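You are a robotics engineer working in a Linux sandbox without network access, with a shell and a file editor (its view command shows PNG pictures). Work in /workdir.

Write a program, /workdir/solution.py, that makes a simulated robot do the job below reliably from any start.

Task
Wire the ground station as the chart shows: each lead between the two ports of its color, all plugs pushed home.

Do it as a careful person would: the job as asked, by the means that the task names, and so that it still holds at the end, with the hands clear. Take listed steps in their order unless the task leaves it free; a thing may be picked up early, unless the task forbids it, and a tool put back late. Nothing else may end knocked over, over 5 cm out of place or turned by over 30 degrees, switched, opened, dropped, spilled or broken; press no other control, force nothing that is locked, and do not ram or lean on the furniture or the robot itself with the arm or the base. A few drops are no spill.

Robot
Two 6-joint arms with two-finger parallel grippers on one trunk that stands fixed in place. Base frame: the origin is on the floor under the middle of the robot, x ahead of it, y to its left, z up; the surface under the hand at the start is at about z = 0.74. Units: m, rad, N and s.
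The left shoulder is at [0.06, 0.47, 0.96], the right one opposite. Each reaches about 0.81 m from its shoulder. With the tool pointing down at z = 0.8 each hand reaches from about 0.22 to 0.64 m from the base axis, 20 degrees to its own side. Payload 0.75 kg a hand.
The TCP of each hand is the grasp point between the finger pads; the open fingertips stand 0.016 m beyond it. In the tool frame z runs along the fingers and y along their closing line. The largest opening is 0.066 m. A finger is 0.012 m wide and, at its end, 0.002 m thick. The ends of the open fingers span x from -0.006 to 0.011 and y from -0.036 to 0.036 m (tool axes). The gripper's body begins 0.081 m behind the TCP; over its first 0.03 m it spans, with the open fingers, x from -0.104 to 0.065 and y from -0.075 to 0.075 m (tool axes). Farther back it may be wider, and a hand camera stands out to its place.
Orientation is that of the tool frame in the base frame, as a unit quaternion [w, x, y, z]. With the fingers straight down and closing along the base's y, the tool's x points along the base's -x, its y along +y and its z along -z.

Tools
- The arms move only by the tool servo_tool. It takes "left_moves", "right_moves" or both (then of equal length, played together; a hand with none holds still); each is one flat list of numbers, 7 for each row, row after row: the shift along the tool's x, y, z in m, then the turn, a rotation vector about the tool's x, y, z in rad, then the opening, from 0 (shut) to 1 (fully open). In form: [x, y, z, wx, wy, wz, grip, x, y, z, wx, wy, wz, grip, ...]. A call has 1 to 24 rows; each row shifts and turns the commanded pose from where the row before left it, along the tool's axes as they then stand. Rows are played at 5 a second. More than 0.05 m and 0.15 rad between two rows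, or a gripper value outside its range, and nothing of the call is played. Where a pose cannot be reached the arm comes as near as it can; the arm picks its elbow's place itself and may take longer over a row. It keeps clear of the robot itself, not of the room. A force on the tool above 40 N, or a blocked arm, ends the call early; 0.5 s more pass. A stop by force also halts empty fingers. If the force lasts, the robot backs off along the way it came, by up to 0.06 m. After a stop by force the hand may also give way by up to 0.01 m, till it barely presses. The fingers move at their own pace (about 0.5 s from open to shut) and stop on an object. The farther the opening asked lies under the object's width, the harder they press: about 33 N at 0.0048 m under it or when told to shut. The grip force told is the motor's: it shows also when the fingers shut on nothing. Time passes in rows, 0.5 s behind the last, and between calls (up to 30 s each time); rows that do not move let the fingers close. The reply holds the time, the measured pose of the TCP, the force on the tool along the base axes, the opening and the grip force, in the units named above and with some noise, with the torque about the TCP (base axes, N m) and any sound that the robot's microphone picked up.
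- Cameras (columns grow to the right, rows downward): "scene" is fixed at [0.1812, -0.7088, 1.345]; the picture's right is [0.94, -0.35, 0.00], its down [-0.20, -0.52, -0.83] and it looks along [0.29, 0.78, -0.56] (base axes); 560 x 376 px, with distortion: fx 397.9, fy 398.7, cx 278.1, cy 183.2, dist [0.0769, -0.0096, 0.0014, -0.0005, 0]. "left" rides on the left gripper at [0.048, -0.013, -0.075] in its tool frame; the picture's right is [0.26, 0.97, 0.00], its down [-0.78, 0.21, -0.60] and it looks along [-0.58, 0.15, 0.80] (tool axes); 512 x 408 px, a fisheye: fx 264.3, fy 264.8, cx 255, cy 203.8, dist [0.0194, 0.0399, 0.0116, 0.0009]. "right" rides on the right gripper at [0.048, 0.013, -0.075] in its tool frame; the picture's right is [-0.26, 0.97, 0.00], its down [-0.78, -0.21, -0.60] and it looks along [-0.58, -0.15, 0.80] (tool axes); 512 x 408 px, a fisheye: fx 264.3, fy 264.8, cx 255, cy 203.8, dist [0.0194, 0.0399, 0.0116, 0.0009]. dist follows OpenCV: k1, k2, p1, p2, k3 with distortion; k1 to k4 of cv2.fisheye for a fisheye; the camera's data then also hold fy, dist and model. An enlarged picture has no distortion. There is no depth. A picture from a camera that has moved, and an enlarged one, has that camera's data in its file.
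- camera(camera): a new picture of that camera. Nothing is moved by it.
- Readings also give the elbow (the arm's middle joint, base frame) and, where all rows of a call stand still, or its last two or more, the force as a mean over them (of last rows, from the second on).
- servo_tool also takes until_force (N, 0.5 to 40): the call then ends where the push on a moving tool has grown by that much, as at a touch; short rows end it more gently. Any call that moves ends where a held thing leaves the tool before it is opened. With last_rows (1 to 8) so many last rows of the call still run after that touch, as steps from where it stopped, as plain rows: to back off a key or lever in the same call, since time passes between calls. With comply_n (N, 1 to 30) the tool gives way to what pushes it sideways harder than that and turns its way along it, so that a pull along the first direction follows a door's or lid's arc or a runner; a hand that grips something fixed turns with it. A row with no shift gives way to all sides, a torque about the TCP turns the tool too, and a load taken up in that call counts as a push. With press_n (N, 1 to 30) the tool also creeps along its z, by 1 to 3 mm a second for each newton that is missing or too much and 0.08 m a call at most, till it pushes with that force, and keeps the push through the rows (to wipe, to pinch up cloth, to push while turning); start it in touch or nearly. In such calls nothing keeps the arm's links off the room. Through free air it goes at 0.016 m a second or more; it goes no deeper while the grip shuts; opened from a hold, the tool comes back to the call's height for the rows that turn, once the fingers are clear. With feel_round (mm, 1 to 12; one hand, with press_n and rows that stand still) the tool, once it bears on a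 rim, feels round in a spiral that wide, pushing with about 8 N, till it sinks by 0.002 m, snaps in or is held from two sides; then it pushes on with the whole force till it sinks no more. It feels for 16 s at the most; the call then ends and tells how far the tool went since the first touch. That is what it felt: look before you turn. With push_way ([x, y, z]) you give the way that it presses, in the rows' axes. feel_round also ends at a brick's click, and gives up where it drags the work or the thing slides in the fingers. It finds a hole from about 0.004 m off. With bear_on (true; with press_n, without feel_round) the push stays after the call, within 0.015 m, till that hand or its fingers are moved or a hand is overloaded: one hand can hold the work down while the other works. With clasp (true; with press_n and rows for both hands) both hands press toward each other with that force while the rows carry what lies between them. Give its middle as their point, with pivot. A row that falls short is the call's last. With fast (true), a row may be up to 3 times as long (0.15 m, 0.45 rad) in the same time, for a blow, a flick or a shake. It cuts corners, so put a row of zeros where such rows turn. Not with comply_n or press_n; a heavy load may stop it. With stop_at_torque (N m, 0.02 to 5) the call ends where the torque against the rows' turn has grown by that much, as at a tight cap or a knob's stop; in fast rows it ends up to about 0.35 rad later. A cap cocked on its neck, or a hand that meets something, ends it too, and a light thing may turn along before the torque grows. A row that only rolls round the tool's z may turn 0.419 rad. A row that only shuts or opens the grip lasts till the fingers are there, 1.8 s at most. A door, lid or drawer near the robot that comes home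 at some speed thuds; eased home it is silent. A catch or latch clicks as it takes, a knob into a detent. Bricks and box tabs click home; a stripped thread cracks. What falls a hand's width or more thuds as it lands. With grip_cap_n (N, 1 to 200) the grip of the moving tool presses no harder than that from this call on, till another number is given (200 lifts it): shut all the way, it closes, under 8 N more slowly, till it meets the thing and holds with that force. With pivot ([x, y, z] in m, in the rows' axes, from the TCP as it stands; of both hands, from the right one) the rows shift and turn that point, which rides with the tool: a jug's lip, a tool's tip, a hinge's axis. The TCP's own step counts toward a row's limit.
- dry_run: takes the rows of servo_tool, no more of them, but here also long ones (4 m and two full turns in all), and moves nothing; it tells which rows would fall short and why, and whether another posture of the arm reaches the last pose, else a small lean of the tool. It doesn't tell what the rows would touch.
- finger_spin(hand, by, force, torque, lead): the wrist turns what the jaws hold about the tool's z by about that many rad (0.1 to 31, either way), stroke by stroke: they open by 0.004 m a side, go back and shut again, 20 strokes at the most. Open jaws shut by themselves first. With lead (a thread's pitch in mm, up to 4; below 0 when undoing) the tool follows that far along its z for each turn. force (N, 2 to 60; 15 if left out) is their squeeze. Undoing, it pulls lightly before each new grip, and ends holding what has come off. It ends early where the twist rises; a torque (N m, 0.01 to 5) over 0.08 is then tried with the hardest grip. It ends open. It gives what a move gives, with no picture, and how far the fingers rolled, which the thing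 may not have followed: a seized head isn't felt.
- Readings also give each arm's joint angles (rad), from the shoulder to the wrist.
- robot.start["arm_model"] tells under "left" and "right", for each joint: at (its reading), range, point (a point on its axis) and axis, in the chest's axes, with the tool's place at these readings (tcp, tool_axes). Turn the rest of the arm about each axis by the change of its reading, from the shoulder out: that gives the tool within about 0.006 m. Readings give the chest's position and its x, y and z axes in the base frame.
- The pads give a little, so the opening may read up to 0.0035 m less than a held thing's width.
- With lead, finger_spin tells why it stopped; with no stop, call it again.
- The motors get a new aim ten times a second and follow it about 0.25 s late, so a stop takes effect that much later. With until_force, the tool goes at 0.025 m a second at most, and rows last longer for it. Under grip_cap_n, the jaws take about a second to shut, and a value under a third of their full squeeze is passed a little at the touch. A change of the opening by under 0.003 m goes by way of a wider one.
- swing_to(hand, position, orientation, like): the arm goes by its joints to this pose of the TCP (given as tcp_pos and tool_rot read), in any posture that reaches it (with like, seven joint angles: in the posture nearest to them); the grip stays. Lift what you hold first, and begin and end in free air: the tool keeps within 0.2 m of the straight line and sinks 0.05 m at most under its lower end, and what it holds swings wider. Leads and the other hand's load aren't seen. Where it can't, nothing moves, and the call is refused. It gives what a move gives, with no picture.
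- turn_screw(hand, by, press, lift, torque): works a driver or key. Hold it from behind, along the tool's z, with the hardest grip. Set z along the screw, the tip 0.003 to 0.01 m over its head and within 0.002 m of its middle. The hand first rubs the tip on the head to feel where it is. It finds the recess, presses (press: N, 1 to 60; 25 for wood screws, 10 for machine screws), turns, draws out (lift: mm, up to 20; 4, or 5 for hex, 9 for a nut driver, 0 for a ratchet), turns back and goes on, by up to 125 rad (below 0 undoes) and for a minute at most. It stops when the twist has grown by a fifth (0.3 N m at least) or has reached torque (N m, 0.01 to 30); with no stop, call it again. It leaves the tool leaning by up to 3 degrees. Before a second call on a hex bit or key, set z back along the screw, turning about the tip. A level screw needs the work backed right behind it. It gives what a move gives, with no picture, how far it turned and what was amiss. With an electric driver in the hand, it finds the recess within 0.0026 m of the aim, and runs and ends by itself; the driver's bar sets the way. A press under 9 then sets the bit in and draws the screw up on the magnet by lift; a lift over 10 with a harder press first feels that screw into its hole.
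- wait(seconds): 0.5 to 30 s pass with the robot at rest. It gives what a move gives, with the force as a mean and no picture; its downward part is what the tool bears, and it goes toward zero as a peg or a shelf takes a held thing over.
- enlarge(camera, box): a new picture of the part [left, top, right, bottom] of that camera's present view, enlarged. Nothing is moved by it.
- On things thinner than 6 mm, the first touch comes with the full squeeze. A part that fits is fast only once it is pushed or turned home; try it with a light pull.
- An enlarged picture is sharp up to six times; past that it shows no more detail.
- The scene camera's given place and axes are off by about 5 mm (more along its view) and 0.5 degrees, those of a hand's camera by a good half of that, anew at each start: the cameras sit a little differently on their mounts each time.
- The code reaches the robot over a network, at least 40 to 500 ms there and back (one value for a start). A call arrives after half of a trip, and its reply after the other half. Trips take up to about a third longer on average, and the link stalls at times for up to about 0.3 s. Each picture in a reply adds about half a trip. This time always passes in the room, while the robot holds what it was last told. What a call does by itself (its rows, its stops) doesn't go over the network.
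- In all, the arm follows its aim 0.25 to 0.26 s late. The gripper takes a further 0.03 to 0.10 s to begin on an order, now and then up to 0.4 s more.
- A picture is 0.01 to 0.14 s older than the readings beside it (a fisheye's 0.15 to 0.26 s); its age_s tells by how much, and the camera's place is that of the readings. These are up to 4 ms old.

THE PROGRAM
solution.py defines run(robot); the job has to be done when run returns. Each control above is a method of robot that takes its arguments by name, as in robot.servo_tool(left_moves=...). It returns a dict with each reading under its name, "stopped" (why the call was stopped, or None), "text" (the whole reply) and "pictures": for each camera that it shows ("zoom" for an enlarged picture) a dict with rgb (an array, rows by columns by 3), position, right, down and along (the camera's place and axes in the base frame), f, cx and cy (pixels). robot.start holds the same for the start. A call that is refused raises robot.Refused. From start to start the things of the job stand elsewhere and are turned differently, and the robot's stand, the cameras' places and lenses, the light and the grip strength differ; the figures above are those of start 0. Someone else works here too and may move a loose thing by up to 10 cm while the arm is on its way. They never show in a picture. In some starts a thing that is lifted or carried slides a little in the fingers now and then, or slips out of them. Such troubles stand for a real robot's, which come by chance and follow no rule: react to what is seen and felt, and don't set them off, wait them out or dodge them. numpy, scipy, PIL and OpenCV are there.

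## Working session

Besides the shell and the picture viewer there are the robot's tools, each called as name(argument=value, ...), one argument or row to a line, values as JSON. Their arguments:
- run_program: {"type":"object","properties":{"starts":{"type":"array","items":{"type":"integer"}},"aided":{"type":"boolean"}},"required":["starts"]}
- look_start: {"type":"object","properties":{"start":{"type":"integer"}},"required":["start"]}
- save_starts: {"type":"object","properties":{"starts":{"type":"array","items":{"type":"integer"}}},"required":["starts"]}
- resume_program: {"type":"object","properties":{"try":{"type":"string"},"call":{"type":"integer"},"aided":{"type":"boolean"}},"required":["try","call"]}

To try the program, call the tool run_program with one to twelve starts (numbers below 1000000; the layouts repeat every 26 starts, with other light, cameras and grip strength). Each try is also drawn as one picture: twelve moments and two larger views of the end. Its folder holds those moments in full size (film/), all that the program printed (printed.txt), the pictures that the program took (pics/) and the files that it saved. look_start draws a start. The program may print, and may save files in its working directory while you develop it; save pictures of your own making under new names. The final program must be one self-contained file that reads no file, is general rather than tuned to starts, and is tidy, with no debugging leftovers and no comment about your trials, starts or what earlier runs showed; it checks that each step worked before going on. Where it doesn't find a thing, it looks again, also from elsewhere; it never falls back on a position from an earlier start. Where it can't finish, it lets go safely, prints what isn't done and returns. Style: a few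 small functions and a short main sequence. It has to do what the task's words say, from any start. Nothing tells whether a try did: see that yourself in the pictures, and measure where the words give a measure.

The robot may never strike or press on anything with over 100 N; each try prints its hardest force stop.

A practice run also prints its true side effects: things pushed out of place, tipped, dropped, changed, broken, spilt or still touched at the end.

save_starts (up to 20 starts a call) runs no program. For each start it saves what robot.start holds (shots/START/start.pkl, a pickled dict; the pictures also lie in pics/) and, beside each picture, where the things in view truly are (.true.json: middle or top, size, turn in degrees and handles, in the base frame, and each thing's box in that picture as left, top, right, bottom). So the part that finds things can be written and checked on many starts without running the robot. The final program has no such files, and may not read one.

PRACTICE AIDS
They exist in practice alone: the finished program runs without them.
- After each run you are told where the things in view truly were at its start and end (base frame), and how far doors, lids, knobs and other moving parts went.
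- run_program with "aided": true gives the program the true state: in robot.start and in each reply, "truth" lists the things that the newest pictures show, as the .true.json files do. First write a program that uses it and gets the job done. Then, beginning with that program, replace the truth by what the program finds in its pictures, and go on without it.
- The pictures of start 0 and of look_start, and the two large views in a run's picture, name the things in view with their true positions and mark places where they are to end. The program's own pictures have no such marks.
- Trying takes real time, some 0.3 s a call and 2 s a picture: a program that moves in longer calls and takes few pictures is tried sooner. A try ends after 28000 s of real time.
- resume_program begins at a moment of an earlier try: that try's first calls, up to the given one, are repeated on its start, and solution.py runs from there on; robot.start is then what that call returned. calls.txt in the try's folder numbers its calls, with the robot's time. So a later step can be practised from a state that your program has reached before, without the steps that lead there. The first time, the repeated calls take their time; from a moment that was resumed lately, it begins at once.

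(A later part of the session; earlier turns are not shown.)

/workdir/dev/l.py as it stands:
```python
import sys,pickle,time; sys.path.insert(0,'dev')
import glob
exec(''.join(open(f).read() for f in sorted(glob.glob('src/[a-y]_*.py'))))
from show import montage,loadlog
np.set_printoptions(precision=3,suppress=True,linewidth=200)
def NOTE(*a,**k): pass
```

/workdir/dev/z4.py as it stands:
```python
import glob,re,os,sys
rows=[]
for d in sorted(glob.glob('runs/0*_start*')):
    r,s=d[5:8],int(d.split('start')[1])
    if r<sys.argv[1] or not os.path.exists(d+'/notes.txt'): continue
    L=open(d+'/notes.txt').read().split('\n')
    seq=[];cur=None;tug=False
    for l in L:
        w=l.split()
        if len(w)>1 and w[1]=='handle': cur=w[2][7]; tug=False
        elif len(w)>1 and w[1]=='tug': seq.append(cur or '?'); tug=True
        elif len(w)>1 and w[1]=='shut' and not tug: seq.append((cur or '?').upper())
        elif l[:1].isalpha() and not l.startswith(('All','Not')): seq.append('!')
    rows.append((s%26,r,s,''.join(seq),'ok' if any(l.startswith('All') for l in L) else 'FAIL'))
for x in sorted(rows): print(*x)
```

run_program(
  starts=[1300,1302,1306,1307,1310,1312,1313,1314,1316,1318,1322,1323],
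  aided=true,
)

```text
start 1300: the program ran to its end; ended at 1354 s after 1204 calls; force stops 0; side effects: none; picture: runs/039_start1300/film.png
truly, at the start (base frame, m): red lead middle [0.43, 0.129, 0.744]; red plug middle [0.488, 0.363, 0.746], turned 177.0 degrees; red plug middle [0.369, -0.104, 0.746], turned 178.0 degrees; blue lead middle [0.315, -0.03, 0.743]; blue plug middle [0.33, 0.217, 0.746], turned 177.0 degrees; blue plug middle [0.303, -0.278, 0.746], turned 177.0 degrees; yellow lead middle [0.439, -0.002, 0.743]; yellow plug middle [0.418, 0.247, 0.746], turned -179.0 degrees; yellow plug middle [0.458, -0.251, 0.746], turned -176.0 degrees; green lead middle [0.284, 0.059, 0.743]; green plug middle [0.311, 0.307, 0.746], turned 174.0 degrees; green plug middle [0.256, -0.19, 0.746], turned 174.0 degrees; blue stick end middle [0.395, 0.415, 0.759], turned -90.0 degrees; blue stick end middle [0.445, 0.415, 0.759], turned -90.0 degrees; peg block middle [0.42, 0.415, 0.747], turned -90.0 degrees
truly, at the end (base frame, m): red lead middle [0.395, 0.162, 0.759]; red plug middle [0.517, 0.27, 0.78], turned 93.0 degrees; red plug middle [0.517, 0.115, 0.78], turned -87.0 degrees; blue lead middle [0.405, -0.079, 0.757]; blue plug middle [0.517, 0.055, 0.78], turned 91.0 degrees; blue plug middle [0.517, -0.21, 0.78], turned -88.0 degrees; yellow lead middle [0.4, 0.085, 0.757]; yellow plug middle [0.519, 0.21, 0.78], turned 90.0 degrees; green lead middle [0.392, -0.184, 0.758]; green plug middle [0.519, -0.1, 0.78], turned 91.0 degrees; green plug middle [0.519, -0.27, 0.78], turned -89.0 degrees; blue stick end middle [0.395, 0.415, 0.759], turned -90.0 degrees; peg block middle [0.42, 0.415, 0.747], turned -90.0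 degrees; blue stick end middle [0.445, 0.415, 0.759], turned -90.0 degrees; stick gimbal middle [0.38, 0.485, 0.762], turned -90.0 degrees; stick gimbal middle [0.465, 0.485, 0.762], turned -90.0 degrees
All eight plugs are home.

start 1302: the program ran to its end; ended at 1250 s after 1157 calls; force stops 0; side effects: none; picture: runs/039_start1302/film.png
truly, at the start (base frame, m): red lead middle [0.405, 0.127, 0.743]; red plug middle [0.343, 0.366, 0.746], turned -170.0 degrees; red plug middle [0.467, -0.112, 0.746], turned -166.0 degrees; blue lead middle [0.349, 0.118, 0.744]; blue plug middle [0.392, 0.361, 0.746], turned 175.0 degrees; blue plug middle [0.304, -0.124, 0.746], turned 172.0 degrees; yellow lead middle [0.357, 0.024, 0.744]; yellow plug middle [0.402, 0.269, 0.746], turned 170.0 degrees; yellow plug middle [0.332, -0.224, 0.746], turned -179.0 degrees; green lead middle [0.355, -0.002, 0.743]; green plug middle [0.334, 0.244, 0.746], turned 175.0 degrees; green plug middle [0.375, -0.247, 0.746], turned 180.0 degrees; blue stick end middle [0.395, 0.465, 0.759], turned -90.0 degrees; blue stick end middle [0.445, 0.465, 0.759], turned -90.0 degrees; peg block middle [0.42, 0.465, 0.747], turned -90.0 degrees; wiring chart middle [0.707, -0.015, 0.923], turned -92.0 degrees
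truly, at the end (base frame, m): red lead middle [0.408, 0.208, 0.754]; red plug middle [0.516, 0.32, 0.78], turned 91.0 degrees; red plug middle [0.517, 0.165, 0.78], turned -92.0 degrees; blue lead middle [0.421, -0.048, 0.757]; blue plug middle [0.516, 0.105, 0.78], turned 94.0 degrees; yellow lead middle [0.407, 0.12, 0.76]; yellow plug middle [0.519, 0.26, 0.78], turned -90.0 degrees; yellow plug middle [0.519, 0.01, 0.78], turned 90.0 degrees; green lead middle [0.414, -0.093, 0.758]; green plug middle [0.519, -0.22, 0.78], turned 89.0 degrees; blue stick end middle [0.395, 0.465, 0.759], turned -90.0 degrees; peg block middle [0.42, 0.465, 0.747], turned -90.0 degrees; blue stick end middle [0.445, 0.465, 0.759], turned -90.0 degrees; stick gimbal middle [0.38, 0.535, 0.762], turned -90.0 degrees; stick gimbal middle [0.465, 0.535, 0.762], turned -90.0 degrees; wire guard middle [0.363, -0.65, 0.833], turned -90.0 degrees
All eight plugs are home.

start 1306: the program ran to its end; ended at 1291 s after 1101 calls; force stops 0; side effects: none; picture: runs/039_start1306/film.png
truly, at the start (base frame, m): red lead middle [0.427, 0.108, 0.743]; red plug middle [0.481, 0.35, 0.746], turned 167.0 degrees; red plug middle [0.372, -0.133, 0.746], turned 167.0 degrees; blue lead middle [0.346, 0.107, 0.743]; blue plug middle [0.361, 0.354, 0.746], turned 177.0 degrees; blue plug middle [0.332, -0.14, 0.746], turned 177.0 degrees; yellow lead middle [0.442, -0.004, 0.743]; yellow plug middle [0.498, 0.24, 0.746], turned 167.0 degrees; yellow plug middle [0.384, -0.247, 0.746], turned 167.0 degrees; green lead middle [0.277, 0.079, 0.743]; green plug middle [0.281, 0.329, 0.746], turned 179.0 degrees; green plug middle [0.272, -0.171, 0.746], turned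 179.0 degrees; blue stick end middle [0.395, 0.465, 0.759], turned -90.0 degrees; blue stick end middle [0.445, 0.465, 0.759], turned -90.0 degrees; peg block middle [0.42, 0.465, 0.747], turned -90.0 degrees; stick gimbal middle [0.38, 0.535, 0.762], turned -90.0 degrees
truly, at the end (base frame, m): red lead middle [0.391, 0.24, 0.758]; red plug middle [0.517, 0.32, 0.78], turned 91.0 degrees; red plug middle [0.517, 0.165, 0.78], turned -91.0 degrees; blue lead middle [0.406, -0.024, 0.756]; blue plug middle [0.517, 0.105, 0.78], turned 91.0 degrees; blue plug middle [0.517, -0.16, 0.779], turned -85.0 degrees; yellow lead middle [0.399, 0.136, 0.759]; yellow plug middle [0.519, 0.26, 0.78], turned 91.0 degrees; green lead middle [0.392, -0.134, 0.758]; green plug middle [0.519, -0.05, 0.78], turned 90.0 degrees; green plug middle [0.519, -0.22, 0.78], turned -89.0 degrees; blue stick end middle [0.395, 0.465, 0.759], turned -90.0 degrees; peg block middle [0.42, 0.465, 0.747], turned -90.0 degrees; blue stick end middle [0.445, 0.465, 0.759], turned -90.0 degrees; stick gimbal middle [0.38, 0.535, 0.762], turned -90.0 degrees; stick gimbal middle [0.465, 0.535, 0.762], turned -90.0 degrees
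All eight plugs are home.

start 1307: the program ran to its end; ended at 3367 s after 2890 calls; force stops 0; side effects: none; picture: runs/039_start1307/film.png
truly, at the start (base frame, m): red lead middle [0.454, 0.036, 0.743]; red plug middle [0.491, 0.275, 0.746], turned -175.0 degrees; red plug middle [0.394, -0.201, 0.746], turned 173.0 degrees; blue lead middle [0.379, 0.113, 0.743]; blue plug middle [0.345, 0.359, 0.746], turned -173.0 degrees; blue plug middle [0.419, -0.132, 0.746], turned -172.0 degrees; yellow lead middle [0.456, -0.026, 0.744]; yellow plug middle [0.415, 0.22, 0.746], turned -170.0 degrees; yellow plug middle [0.487, -0.274, 0.746], turned -171.0 degrees; green lead middle [0.273, 0.095, 0.743]; green plug middle [0.272, 0.345, 0.746], turned -180.0 degrees; green plug middle [0.274, -0.155, 0.746], turned -180.0 degrees; wiring chart middle [0.713, 0.037, 0.923], turned -95.0 degrees
truly, at the end (base frame, m): red lead middle [0.424, 0.136, 0.762]; red plug middle [0.516, 0.27, 0.78], turned 96.0 degrees; red plug middle [0.517, 0.115, 0.78], turned -88.0 degrees; blue lead middle [0.319, -0.026, 0.748]; blue plug middle [0.516, 0.054, 0.78], turned -88.0 degrees; blue plug middle [0.168, -0.046, 0.639], turned 100.0 degrees; yellow lead middle [0.401, 0.086, 0.756]; yellow plug middle [0.519, 0.21, 0.78], turned -90.0 degrees; yellow plug middle [0.519, -0.04, 0.78], turned -90.0 degrees; green lead middle [0.404, -0.147, 0.757]; green plug middle [0.519, -0.1, 0.78], turned 91.0 degrees; green plug middle [0.519, -0.27, 0.78], turned -89.0 degrees; blue stick end middle [0.395, 0.415, 0.759], turned -90.0 degrees; peg block middle [0.42, 0.415, 0.747], turned -90.0 degrees; blue stick end middle [0.445, 0.415, 0.759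], turned -90.0 degrees; stick gimbal middle [0.38, 0.485, 0.762], turned -90.0 degrees
Not pushed home: MONITOR DC

start 1310: the program ran to its end; ended at 1157 s after 1004 calls; force stops 0; side effects: none; picture: runs/039_start1310/film.png
truly, at the start (base frame, m): red lead middle [0.493, 0.016, 0.743]; red plug middle [0.522, 0.262, 0.746], turned 173.0 degrees; red plug middle [0.465, -0.23, 0.746], turned 173.0 degrees; blue lead middle [0.385, 0.132, 0.743]; blue plug middle [0.439, 0.374, 0.746], turned 168.0 degrees; blue plug middle [0.333, -0.111, 0.746], turned 168.0 degrees; yellow lead middle [0.389, 0.112, 0.744]; yellow plug middle [0.348, 0.359, 0.746], turned -171.0 degrees; yellow plug middle [0.427, -0.135, 0.746], turned -171.0 degrees; green lead middle [0.247, 0.003, 0.743]; green plug middle [0.249, 0.253, 0.746], turned 180.0 degrees; green plug middle [0.245, -0.247, 0.746], turned 180.0 degrees; wiring chart middle [0.73, 0.095, 0.923], turned -97.0 degrees; blue stick end middle [0.395, 0.465, 0.759], turned -90.0 degrees
truly, at the end (base frame, m): red lead middle [0.41, 0.204, 0.756]; red plug middle [0.517, 0.32, 0.78], turned 91.0 degrees; red plug middle [0.517, 0.165, 0.78], turned -91.0 degrees; blue lead middle [0.405, -0.028, 0.756]; blue plug middle [0.517, 0.105, 0.78], turned 88.0 degrees; blue plug middle [0.517, -0.16, 0.78], turned -89.0 degrees; yellow lead middle [0.405, 0.155, 0.759]; yellow plug middle [0.519, 0.26, 0.78], turned 91.0 degrees; yellow plug middle [0.519, 0.01, 0.78], turned -88.0 degrees; green lead middle [0.392, -0.134, 0.758]; green plug middle [0.519, -0.05, 0.78], turned 89.0 degrees; green plug middle [0.519, -0.22, 0.78], turned -89.0 degrees; blue stick end middle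 [0.395, 0.465, 0.759], turned -90.0 degrees; peg block middle [0.42, 0.465, 0.747], turned -90.0 degrees; blue stick end middle [0.445, 0.465, 0.759], turned -90.0 degrees; stick gimbal middle [0.38, 0.535, 0.762], turned -90.0 degrees
All eight plugs are home.

start 1312: the program ran to its end; ended at 1245 s after 1120 calls; force stops 1, the hardest at 40 N; side effects: none; picture: runs/039_start1312/film.png
truly, at the start (base frame, m): red lead middle [0.433, 0.111, 0.743]; red plug middle [0.374, 0.352, 0.746], turned -172.0 degrees; red plug middle [0.507, -0.127, 0.746], turned -164.0 degrees; blue lead middle [0.386, -0.001, 0.743]; blue plug middle [0.46, 0.219, 0.746], turned 136.0 degrees; blue plug middle [0.36, -0.244, 0.746], turned 166.0 degrees; yellow lead middle [0.429, 0.023, 0.743]; yellow plug middle [0.405, 0.27, 0.746], turned 168.0 degrees; yellow plug middle [0.465, -0.224, 0.746], turned -173.0 degrees; green lead middle [0.315, -0.008, 0.743]; green plug middle [0.343, 0.24, 0.746], turned 174.0 degrees; green plug middle [0.287, -0.257, 0.746], turned 174.0 degrees; blue stick end middle [0.395, 0.415, 0.759], turned -90.0 degrees; blue stick end middle [0.445, 0.415, 0.759], turned -90.0 degrees; peg block middle [0.42, 0.415, 0.747], turned -90.0 degrees; stick gimbal middle [0.38, 0.485, 0.762], turned -90.0 degrees
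truly, at the end (base frame, m): red lead middle [0.391, 0.203, 0.765]; red plug middle [0.517, 0.27, 0.78], turned 90.0 degrees; red plug middle [0.517, 0.115, 0.78], turned -91.0 degrees; blue lead middle [0.406, -0.079, 0.757]; blue plug middle [0.517, 0.055, 0.78], turned 91.0 degrees; blue plug middle [0.517, -0.21, 0.78], turned -89.0 degrees; yellow lead middle [0.4, 0.083, 0.757]; yellow plug middle [0.519, 0.21, 0.78], turned 92.0 degrees; yellow plug middle [0.519, -0.04, 0.78], turned -88.0 degrees; green lead middle [0.392, -0.184, 0.758]; green plug middle [0.519, -0.1, 0.78], turned 91.0 degrees; green plug middle [0.519, -0.27, 0.78], turned -89.0 degrees; blue stick end middle [0.395, 0.415, 0.759], turned -90.0 degrees; peg block middle [0.42, 0.415, 0.747], turned -90.0 degrees; blue stick end middle [0.445, 0.415, 0.759], turned -90.0 degrees; stick gimbal middle [0.38, 0.485, 0.762], turned -90.0 degrees
All eight plugs are home.

start 1313: the program ran to its end; ended at 1001 s after 873 calls; force stops 0; side effects: none; picture: runs/039_start1313/film.png
truly, at the start (base frame, m): red lead middle [0.349, 0.025, 0.743]; red plug middle [0.317, 0.27, 0.746], turned -173.0 degrees; red plug middle [0.381, -0.219, 0.746], turned -175.0 degrees; blue lead middle [0.36, 0.045, 0.744]; blue plug middle [0.424, 0.284, 0.746], turned 169.0 degrees; blue plug middle [0.313, -0.194, 0.746], turned 178.0 degrees; yellow lead middle [0.41, -0.093, 0.743]; yellow plug middle [0.411, 0.157, 0.746], turned 176.0 degrees; yellow plug middle [0.419, -0.343, 0.746], turned -178.0 degrees; green lead middle [0.273, -0.076, 0.743]; green plug middle [0.241, 0.172, 0.746], turned -173.0 degrees; green plug middle [0.304, -0.324, 0.746], turned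 -173.0 degrees; blue stick end middle [0.395, 0.365, 0.759], turned -90.0 degrees; blue stick end middle [0.445, 0.365, 0.759], turned -90.0 degrees; peg block middle [0.42, 0.365, 0.747], turned -90.0 degrees; wiring chart middle [0.715, 0.044, 0.923], turned -80.0 degrees
truly, at the end (base frame, m): red lead middle [0.391, 0.141, 0.758]; red plug middle [0.517, 0.22, 0.78], turned 90.0 degrees; red plug middle [0.517, 0.066, 0.78], turned -90.0 degrees; blue lead middle [0.405, -0.124, 0.758]; blue plug middle [0.517, 0.005, 0.78], turned 90.0 degrees; blue plug middle [0.517, -0.26, 0.78], turned -89.0 degrees; yellow lead middle [0.4, 0.031, 0.758]; yellow plug middle [0.519, 0.16, 0.78], turned 91.0 degrees; yellow plug middle [0.519, -0.09, 0.78], turned -89.0 degrees; green lead middle [0.392, -0.234, 0.758]; green plug middle [0.519, -0.15, 0.78], turned 91.0 degrees; green plug middle [0.519, -0.32, 0.78], turned -89.0 degrees; blue stick end middle [0.395, 0.365, 0.759], turned -90.0 degrees; peg block middle [0.42, 0.365, 0.747], turned -90.0 degrees; blue stick end middle [0.445, 0.365, 0.759], turned -90.0 degrees; stick gimbal middle [0.38, 0.435, 0.762], turned -90.0 degrees
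All eight plugs are home.

start 1314: the program ran to its end; ended at 2051 s after 1384 calls; force stops 0; side effects: none; picture: runs/039_start1314/film.png
truly, at the start (base frame, m): red lead middle [0.417, -0.08, 0.744]; red plug middle [0.467, 0.161, 0.746], turned 170.0 degrees; red plug middle [0.369, -0.321, 0.746], turned 172.0 degrees; blue lead middle [0.428, -0.157, 0.744]; blue plug middle [0.485, 0.083, 0.746], turned 169.0 degrees; blue plug middle [0.367, -0.394, 0.746], turned 168.0 degrees; yellow lead middle [0.436, -0.117, 0.743]; yellow plug middle [0.406, 0.132, 0.746], turned -177.0 degrees; yellow plug middle [0.456, -0.365, 0.746], turned -176.0 degrees; green lead middle [0.296, -0.055, 0.743]; green plug middle [0.308, 0.194, 0.746], turned 177.0 degrees; green plug middle [0.284, -0.305, 0.746], turned 177.0 degrees; blue stick end middle [0.395, 0.315, 0.759], turned -90.0 degrees; blue stick end middle [0.445, 0.315, 0.759], turned -90.0 degrees; peg block middle [0.42, 0.315, 0.747], turned -90.0 degrees; wiring chart middle [0.707, 0.034, 0.923], turned -89.0 degrees
truly, at the end (base frame, m): red lead middle [0.401, 0.058, 0.758]; red plug middle [0.517, 0.17, 0.78], turned 92.0 degrees; red plug middle [0.517, 0.015, 0.78], turned -89.0 degrees; blue lead middle [0.409, -0.155, 0.769]; blue plug middle [0.517, -0.045, 0.78], turned 90.0 degrees; blue plug middle [0.517, -0.31, 0.78], turned -88.0 degrees; yellow lead middle [0.4, -0.01, 0.757]; yellow plug middle [0.519, 0.11, 0.78], turned 91.0 degrees; yellow plug middle [0.519, -0.14, 0.78], turned -90.0 degrees; green lead middle [0.392, -0.283, 0.759]; green plug middle [0.519, -0.2, 0.78], turned 89.0 degrees; green plug middle [0.519, -0.37, 0.78],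 turned -90.0 degrees; blue stick end middle [0.395, 0.315, 0.759], turned -90.0 degrees; stick gimbal middle [0.38, 0.385, 0.762], turned -90.0 degrees; peg block middle [0.42, 0.315, 0.747], turned -90.0 degrees; blue stick end middle [0.445, 0.315, 0.759], turned -90.0 degrees
All eight plugs are home.

start 1316: the program ran to its end; ended at 1418 s after 1249 calls; force stops 0; side effects: none; picture: runs/039_start1316/film.png
truly, at the start (base frame, m): red lead middle [0.35, 0.16, 0.743]; red plug middle [0.333, 0.407, 0.746], turned -176.0 degrees; red plug middle [0.368, -0.087, 0.746], turned -176.0 degrees; blue lead middle [0.328, 0.044, 0.743]; blue plug middle [0.296, 0.29, 0.746], turned -172.0 degrees; blue plug middle [0.363, -0.201, 0.746], turned -172.0 degrees; yellow lead middle [0.414, 0.151, 0.743]; yellow plug middle [0.401, 0.401, 0.746], turned -177.0 degrees; yellow plug middle [0.424, -0.099, 0.746], turned -177.0 degrees; green lead middle [0.271, 0.223, 0.743]; green plug middle [0.281, 0.473, 0.746], turned 178.0 degrees; green plug middle [0.262, -0.027, 0.746], turned 178.0 degrees; blue stick end middle [0.395, 0.515, 0.759], turned -90.0 degrees; blue stick end middle [0.445, 0.515, 0.759], turned -90.0 degrees; peg block middle [0.42, 0.515, 0.747], turned -90.0 degrees
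truly, at the end (base frame, m): red lead middle [0.392, 0.286, 0.758]; red plug middle [0.517, 0.37, 0.78], turned 93.0 degrees; red plug middle [0.517, 0.215, 0.78], turned -91.0 degrees; blue lead middle [0.405, 0.02, 0.757]; blue plug middle [0.517, 0.155, 0.78], turned 89.0 degrees; blue plug middle [0.517, -0.11, 0.78], turned -87.0 degrees; yellow lead middle [0.4, 0.185, 0.757]; yellow plug middle [0.519, 0.31, 0.78], turned 92.0 degrees; yellow plug middle [0.519, 0.06, 0.78], turned -90.0 degrees; green lead middle [0.392, -0.084, 0.758]; green plug middle [0.519, 0.0, 0.78], turned 90.0 degrees; green plug middle [0.519, -0.17, 0.78], turned -89.0 degrees; blue stick end middle [0.395, 0.515, 0.759], turned -90.0 degrees; wire guard middle [0.363, -0.6, 0.833], turned -90.0 degrees; peg block middle [0.42, 0.515, 0.747], turned -90.0 degrees; blue stick end middle [0.445, 0.515, 0.759], turned -90.0 degrees
All eight plugs are home.

start 1318: the program ran to its end; ended at 1186 s after 1149 calls; force stops 0; side effects: none; picture: runs/039_start1318/film.png
truly, at the start (base frame, m): red lead middle [0.447, -0.027, 0.744]; red plug middle [0.49, 0.216, 0.746], turned 166.0 degrees; red plug middle [0.445, -0.273, 0.746], turned -172.0 degrees; blue lead middle [0.411, -0.128, 0.744]; blue plug middle [0.467, 0.109, 0.746], turned 165.0 degrees; blue plug middle [0.35, -0.363, 0.746], turned 171.0 degrees; yellow lead middle [0.393, -0.04, 0.744]; yellow plug middle [0.321, 0.198, 0.746], turned -167.0 degrees; yellow plug middle [0.461, -0.277, 0.746], turned -172.0 degrees; green lead middle [0.226, -0.118, 0.743]; green plug middle [0.227, 0.132, 0.746], turned 180.0 degrees; green plug middle [0.225, -0.368, 0.746], turned 180.0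 degrees; blue stick end middle [0.395, 0.315, 0.759], turned -90.0 degrees; blue stick end middle [0.445, 0.315, 0.759], turned -90.0 degrees; peg block middle [0.42, 0.315, 0.747], turned -90.0 degrees; stick gimbal middle [0.38, 0.385, 0.762], turned -90.0 degrees
truly, at the end (base frame, m): red lead middle [0.449, 0.026, 0.765]; red plug middle [0.517, 0.17, 0.78], turned 92.0 degrees; red plug middle [0.516, 0.015, 0.78], turned -90.0 degrees; blue lead middle [0.406, -0.178, 0.754]; blue plug middle [0.516, -0.045, 0.779], turned 103.0 degrees; blue plug middle [0.516, -0.31, 0.78], turned -89.0 degrees; yellow lead middle [0.408, 0.004, 0.756]; yellow plug middle [0.519, 0.11, 0.78], turned 91.0 degrees; yellow plug middle [0.519, -0.14, 0.78], turned -90.0 degrees; green lead middle [0.391, -0.285, 0.76]; green plug middle [0.519, -0.2, 0.78], turned 90.0 degrees; green plug middle [0.519, -0.37, 0.78], turned 89.0 degrees; blue stick end middle [0.395, 0.315, 0.759], turned -90.0 degrees; stick gimbal middle [0.38, 0.385, 0.762], turned -90.0 degrees; peg block middle [0.42, 0.315, 0.747], turned -90.0 degrees; blue stick end middle [0.445, 0.315, 0.759], turned -90.0 degrees
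All eight plugs are home.

start 1322: the program ran to its end; ended at 1342 s after 1173 calls; force stops 0; side effects: none; picture: runs/039_start1322/film.png
truly, at the start (base frame, m): red lead middle [0.426, -0.017, 0.744]; red plug middle [0.487, 0.221, 0.746], turned 168.0 degrees; red plug middle [0.381, -0.257, 0.746], turned 175.0 degrees; blue lead middle [0.35, 0.109, 0.743]; blue plug middle [0.301, 0.349, 0.746], turned -172.0 degrees; blue plug middle [0.389, -0.134, 0.746], turned -174.0 degrees; yellow lead middle [0.437, 0.014, 0.743]; yellow plug middle [0.439, 0.262, 0.746], turned 177.0 degrees; yellow plug middle [0.443, -0.233, 0.746], turned 178.0 degrees; green lead middle [0.331, 0.175, 0.743]; green plug middle [0.33, 0.423, 0.746], turned -178.0 degrees; green plug middle [0.344, -0.073, 0.746], turned -172.0 degrees; blue stick end middle [0.445, 0.465, 0.759], turned -90.0 degrees; blue stick end middle [0.395, 0.465, 0.759], turned -90.0 degrees; peg block middle [0.42, 0.465, 0.747], turned -90.0 degrees; stick gimbal middle [0.465, 0.535, 0.762], turned -90.0 degrees
truly, at the end (base frame, m): red lead middle [0.398, 0.213, 0.757]; red plug middle [0.517, 0.32, 0.78], turned 92.0 degrees; red plug middle [0.516, 0.165, 0.78], turned -84.0 degrees; blue lead middle [0.405, -0.022, 0.757]; blue plug middle [0.517, 0.105, 0.78], turned 90.0 degrees; blue plug middle [0.517, -0.16, 0.78], turned -89.0 degrees; yellow lead middle [0.405, 0.116, 0.755]; yellow plug middle [0.519, 0.261, 0.78], turned 91.0 degrees; yellow plug middle [0.519, 0.01, 0.78], turned -89.0 degrees; green lead middle [0.392, -0.144, 0.765]; green plug middle [0.519, -0.05, 0.78], turned -91.0 degrees; green plug middle [0.519, -0.22, 0.78],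 turned -90.0 degrees; blue stick end middle [0.395, 0.465, 0.759], turned -90.0 degrees; peg block middle [0.42, 0.465, 0.747], turned -90.0 degrees; blue stick end middle [0.445, 0.465, 0.759], turned -90.0 degrees; stick gimbal middle [0.38, 0.535, 0.762], turned -90.0 degrees
All eight plugs are home.

start 1323: the program ran to its end; ended at 1158 s after 1084 calls; force stops 0; side effects: none; picture: runs/039_start1323/film.png
truly, at the start (base frame, m): red lead middle [0.371, 0.013, 0.743]; red plug middle [0.389, 0.26, 0.746], turned 176.0 degrees; red plug middle [0.353, -0.234, 0.746], turned 176.0 degrees; blue lead middle [0.41, 0.064, 0.743]; blue plug middle [0.425, 0.312, 0.746], turned 177.0 degrees; blue plug middle [0.398, -0.183, 0.746], turned 177.0 degrees; yellow lead middle [0.47, -0.028, 0.743]; yellow plug middle [0.444, 0.221, 0.746], turned -174.0 degrees; yellow plug middle [0.494, -0.277, 0.746], turned -174.0 degrees; green lead middle [0.308, 0.071, 0.743]; green plug middle [0.351, 0.318, 0.746], turned 170.0 degrees; green plug middle [0.266, -0.175, 0.746], turned 170.0 degrees; blue stick end middle [0.395, 0.415, 0.759], turned -90.0 degrees; blue stick end middle [0.445, 0.415, 0.759], turned -90.0 degrees; peg block middle [0.42, 0.415, 0.747], turned -90.0 degrees; wiring chart middle [0.697, 0.064, 0.923], turned -83.0 degrees
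truly, at the end (base frame, m): red lead middle [0.393, 0.177, 0.757]; red plug middle [0.517, 0.27, 0.78], turned 91.0 degrees; red plug middle [0.516, 0.116, 0.779], turned -85.0 degrees; blue lead middle [0.405, -0.079, 0.756]; blue plug middle [0.516, 0.056, 0.779], turned 95.0 degrees; blue plug middle [0.517, -0.21, 0.78], turned -88.0 degrees; yellow lead middle [0.4, 0.088, 0.756]; yellow plug middle [0.519, 0.21, 0.78], turned 93.0 degrees; green lead middle [0.393, -0.187, 0.758]; green plug middle [0.519, -0.1, 0.78], turned 90.0 degrees; green plug middle [0.519, -0.27, 0.78], turned -90.0 degrees; blue stick end middle [0.395, 0.415, 0.759], turned -90.0 degrees; peg block middle [0.42, 0.415, 0.747], turned -90.0 degrees; blue stick end middle [0.445, 0.415, 0.759], turned -90.0 degrees; stick gimbal middle [0.38, 0.485, 0.762], turned -90.0 degrees; stick gimbal middle [0.465, 0.485, 0.762], turned -90.0 degrees
All eight plugs are home.
```

```bash
cd /workdir; cp -r src src_039; python3 dev/z4.py 039 | cut -c1-200; python3 dev/b4.py | tail -28 | head -16; grep -v "fit q\|  down\| push \|label\|seated\| line \|before\|plugs seen" runs/039_start1307/notes.txt | cut -c1-160 | sed -n 10,130p
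```

```text
0 039 1300 rR!!yyyYYrRBBGG ok
2 039 1302 RrRBbBGggGYY ok
6 039 1306 yrRYy!y!y!y!BBRYGG ok
7 039 1307 rRrrRbbbY!yyYYGGB!Bbbbbbbbbb FAIL
10 039 1310 rRBYYRbBgGG ok
12 039 1312 RrBBy!yrYYrRGG ok
13 039 1313 YYBBRrRGG ok
14 039 1314 BbBRYyYRGGb!b!B!B ok
16 039 1316 YYRRBBgggg!g!g!GG ok
18 039 1318 RR!YyYRBbBgGG ok
22 039 1322 rRRYYBBg!GggG ok
23 039 1323 YYBB!BRRgGgG ok
('runs/039_start1302', 'RECEIVERDC', 'left', 0.517, 0.516, 10.0, -16.0)
('runs/039_start1318', 'POWERB', 'right', 0.517, 0.516, 17.5, -28.2)
('runs/039_start1322', 'POWERA', 'left', 0.517, 0.516, 10.0, -19.2)
Counter({0: 754, 1: 16, -1: 7, 2: 1})
0 3010 [-1.6 -1.2 -1.2 -0.4  0.2  0.2  0.6]
1 360 [-1.2 -1.2 -1.  -0.6  0.2  0.6  0.8]
2 11 [0.  0.  0.  0.2 0.8 1.  1. ]
3 1 [1.2 1.2 1.2 1.2 1.2 1.2 1.2]
4 1 [1.4 1.4 1.4 1.4 1.4 1.4 1.4]
5 1 [1.2 1.2 1.2 1.2 1.2 1.2 1.2]
rel 0 3010 [-1.4 -1.  -0.8  0.   1.   1.   1.2]
rel 1 360 [-0.8 -0.8 -0.6  0.   0.4  0.6  1.6]
rel 2 11 [0.2 0.2 0.3 0.6 1.3 1.4 1.4]
rel 3 1 [1.2 1.2 1.2 1.2 1.2 1.2 1.2]
rel 4 1 [1.8 1.8 1.8 1.8 1.8 1.8 1.8]
rel 5 1 [1.6 1.6 1.6 1.6 1.6 1.6 1.6]
 101 handle colour=red at=[0.478 0.274 0.747] port=RECEIVERDC arm=None bold=False crowded=False pinned=0.00 near=
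 101 plan cost=0.19 n=486
 101 tug arm=left at=[0.475 0.226 0.746] angles=[67.2 0.0 30.0] end=[0.390 0.200 0.747] room=26.00
 123  shut at=[-1.8 3.9 -1.1] slant=-30.00 w=2.30
 125 dragged w=2.10 room=26.00
 155 handle colour=red at=[0.385 0.279 0.746] port=RECEIVERDC arm=left bold=False crowded=False pinned=0.00 near=
 176  shut at=[1.3 1.8 1.3] slant=-0.00 w=10.80
 232 handle colour=red at=[0.396 -0.186 0.746] port=POWERA arm=None bold=False crowded=False pinned=0.00 near=
 232 plan cost=0.41 n=398
 232 tug arm=left at=[0.418 0.121 0.746] angles=[-99.9 0.0 30.0] end=[0.360 0.200 0.746] room=26.00
 248  shut at=[2.2 -2.5 4.9] slant=0.00 w=2.90
 250 dragged w=2.90 room=26.00
 288 handle colour=red at=[0.404 -0.094 0.747] port=POWERA arm=left bold=False crowded=False pinned=0.14 near=yellow,blue
 288 plan cost=0.37 n=547
 288 tug arm=left at=[0.336 0.075 0.746] angles=[-23.6 0.0 30.0] end=[0.330 0.160 0.747] room=26.00
 310  shut at=[0.3 -3.1 0.9] slant=20.00 w=2.10
 312 dragged w=2.10 room=26.00
 350 handle colour=red at=[0.362 -0.028 0.747] port=POWERA arm=left bold=False crowded=False pinned=0.00 near=yellow,blue
 368  shut at=[2.3 2.2 3.9] slant=-0.00 w=10.80
 430 handle colour=yellow at=[0.467 -0.141 0.747] port=RECORDERIN arm=None bold=False crowded=False pinned=0.00 near=
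 430 plan cost=0.26 n=602
 454 handle colour=yellow at=[0.472 -0.139 0.747] port=RECORDERIN arm=None bold=False crowded=False pinned=0.00 near=
 454 plan cost=0.26 n=1106
 478 handle colour=blue at=[0.437 -0.018 0.746] port=MONITORDC arm=None bold=False crowded=False pinned=0.00 near=
 478 plan cost=0.27 n=1721
 478 tug arm=left at=[0.453 0.025 0.746] angles=[-74.8 0.0 30.0] end=[0.330 -0.000 0.746] room=26.00
 496  shut at=[0.9 -4.9 2.9] slant=50.00 w=2.90
 498 dragged w=2.90 room=26.00
 541 handle colour=blue at=[0.336 -0.035 0.746] port=MONITORDC arm=None bold=False crowded=False pinned=0.00 near=
 541 plan cost=1.97 n=646
 541 tug arm=left at=[0.340 0.012 0.746] angles=[-113.8 0.0 30.0] end=[0.420 0.040 0.746] room=26.00
 558  shut at=[0.3 2.4 5.8] slant=-0.00 w=2.90
 560 dragged w=2.90 room=26.00
 603 handle colour=blue at=[0.379 -0.049 0.746] port=MONITORDC arm=None bold=False crowded=False pinned=0.00 near=
 603 plan cost=0.65 n=684
 603 tug arm=left at=[0.368 -0.004 0.746] angles=[-86.7 0.0 30.0] end=[0.270 -0.000 0.746] room=26.00
 621  shut at=[0.4 -4.9 4.3] slant=-0.00 w=2.70
 623 dragged w=2.70 room=26.00
 666 handle colour=yellow at=[0.383 0.256 0.747] port=RECEIVERAV arm=left bold=False crowded=False pinned=0.00 near=blue
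 687  shut at=[-0.8 -1.7 4.6] slant=0.00 w=10.80
the yellow plug sits badly in the fingers
 733 handle colour=yellow at=[0.371 0.246 0.747] port=RECEIVERAV arm=left bold=False crowded=True pinned=0.00 near=blue
 733 plan cost=0.39 n=465
 733 tug arm=left at=[0.445 0.053 0.746] angles=[-62.7 0.0 30.0] end=[0.390 -0.120 0.747] room=26.00
 753  shut at=[1.4 -0.3 3.5] slant=0.00 w=1.70
 755 dragged w=1.70 room=26.00
 798 handle colour=yellow at=[0.371 0.135 0.746] port=RECEIVERAV arm=left bold=False crowded=True pinned=0.00 near=red,blue
 798 plan cost=0.32 n=897
 798 tug arm=left at=[0.374 -0.074 0.746] angles=[-92.5 0.0 30.0] end=[0.300 -0.160 0.746] room=26.00
 814  shut at=[2.4 3.3 5.0] slant=-0.00 w=1.90
 816 dragged w=1.90 room=26.00
 859 handle colour=yellow at=[0.371 0.034 0.746] port=RECEIVERAV arm=left bold=False crowded=False pinned=0.00 near=blue
 882  shut at=[-0.1 -2.8 3.7] slant=-0.00 w=11.00
 945 handle colour=yellow at=[0.430 -0.208 0.747] port=RECORDERIN arm=right bold=False crowded=False pinned=0.00 near=
 969 handle colour=yellow at=[0.435 -0.208 0.747] port=RECORDERIN arm=right bold=False crowded=False pinned=0.00 near=
 993 handle colour=yellow at=[0.435 -0.208 0.747] port=RECORDERIN arm=right bold=False crowded=False pinned=0.00 near=
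1016  shut at=[-1.1 2.7 1.6] slant=0.00 w=10.80
1074 handle colour=green at=[0.271 -0.166 0.746] port=MONITORAV arm=right bold=False crowded=False pinned=0.00 near=
1098 handle colour=green at=[0.275 -0.166 0.746] port=MONITORAV arm=right bold=False crowded=False pinned=0.00 near=
1122 handle colour=green at=[0.275 -0.166 0.746] port=MONITORAV arm=right bold=False crowded=False pinned=0.00 near=
1143  shut at=[1.6 -0.4 0.4] slant=-0.00 w=10.80
1205 handle colour=green at=[0.263 0.125 0.746] port=RECORDEROUT arm=right bold=False crowded=False pinned=0.00 near=
1229 handle colour=green at=[0.263 0.125 0.746] port=RECORDEROUT arm=right bold=False crowded=False pinned=0.00 near=
1253 handle colour=green at=[0.263 0.125 0.746] port=RECORDEROUT arm=right bold=False crowded=False pinned=0.00 near=
1274  shut at=[-0.6 -1.0 1.0] slant=0.00 w=10.80
1336 handle colour=blue at=[0.359 0.087 0.746] port=POWERB arm=left bold=False crowded=False pinned=0.00 near=red
1360 handle colour=blue at=[0.359 0.087 0.746] port=POWERB arm=left bold=False crowded=False pinned=0.00 near=red
1384 handle colour=blue at=[0.359 0.087 0.746] port=POWERB arm=left bold=False crowded=False pinned=0.00 near=red
1406  shut at=[0.4 -1.8 2.8] slant=-9.99 w=11.60
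the fingers caught more than the blue lead
1471 handle colour=blue at=[0.377 0.079 0.746] port=POWERB arm=left bold=False crowded=False pinned=0.00 near=
1495 handle colour=blue at=[0.382 0.075 0.746] port=POWERB arm=left bold=False crowded=False pinned=0.00 near=
1519 handle colour=blue at=[0.382 0.075 0.746] port=POWERB arm=left bold=False crowded=False pinned=0.00 near=
1538  shut at=[-1.1 -1.5 1.7] slant=-10.00 w=10.80
1642 plan cost=0.24 n=808
1642 tug arm=right at=[0.289 -0.051 0.746] angles=[-42.5 0.0 30.0] end=[0.360 -0.040 0.746] room=26.00
1663  shut at=[3.5 2.0 2.3] slant=-50.00 w=2.30
1665 dragged w=2.10 room=26.00
1784 plan cost=0.49 n=858
1784 tug arm=right at=[0.287 -0.054 0.746] angles=[-44.6 -0.0 30.0] end=[0.360 -0.040 0.746] room=26.00
1802  shut at=[2.0 3.3 2.5] slant=-50.00 w=2.10
1804 dragged w=2.10 room=26.00
1923 plan cost=0.20 n=897
1923 tug arm=right at=[0.308 -0.059 0.746] angles=[149.2 0.0 30.0] end=[0.360 -0.120 0.746] room=26.00
1947  shut at=[-0.5 2.9 -1.6] slant=-20.00 w=1.50
1949 dragged w=1.50 room=26.00
2069 plan cost=0.29 n=908
2069 tug arm=right at=[0.300 -0.078 0.746] angles=[-36.9 0.0 30.0] end=[0.360 -0.080 0.746] room=16.00
2091  shut at=[2.9 1.5 1.2] slant=-0.00 w=1.10
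2093 dragged w=1.10 room=26.00
2212 plan cost=0.52 n=856
2212 tug arm=right at=[0.290 -0.074 0.746] angles=[-38.0 -0.0 30.0] end=[0.360 -0.080 0.746] room=26.00
2233  shut at=[3.2 2.1 2.6] slant=-50.00 w=2.30
2235 dragged w=2.10 room=26.00
2354 plan cost=0.81 n=888
2354 tug arm=right at=[0.307 -0.080 0.746] angles=[141.2 0.0 30.0] end=[0.360 -0.120 0.746] room=26.00
2376  shut at=[-0.9 -0.8 -1.1] slant=-20.00 w=1.30
2378 dragged w=1.30 room=26.00
2498 plan cost=1.09 n=881
2498 tug arm=right at=[0.292 -0.075 0.746] angles=[-40.8 0.0 30.0] end=[0.360 -0.080 0.746] room=26.00
2519  shut at=[-0.4 3.4 2.4] slant=-50.00 w=2.10
2521 dragged w=1.90 room=26.00
2640 plan cost=1.35 n=865
2640 tug arm=right at=[0.290 -0.073 0.746] angles=[-40.6 0.0 30.0] end=[0.360 -0.080 0.746] room=26.00
2657  shut at=[1.6 -1.2 2.2] slant=-40.00 w=2.10
2659 dragged w=1.90 room=26.00
2778 plan cost=1.70 n=852
2778 tug arm=left at=[0.288 -0.062 0.746] angles=[-43.9 0.0 30.0] end=[0.360 -0.080 0.746] room=26.00
2800  shut at=[0.6 -2.1 1.3] slant=-30.00 w=1.30
2802 dragged w=1.30 room=26.00
Not pushed home: MONITOR DC
```

```bash
cd /workdir && python3 dev/w1.py 039_start1307 100 1900 4 400
```

```text
(no output)
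```

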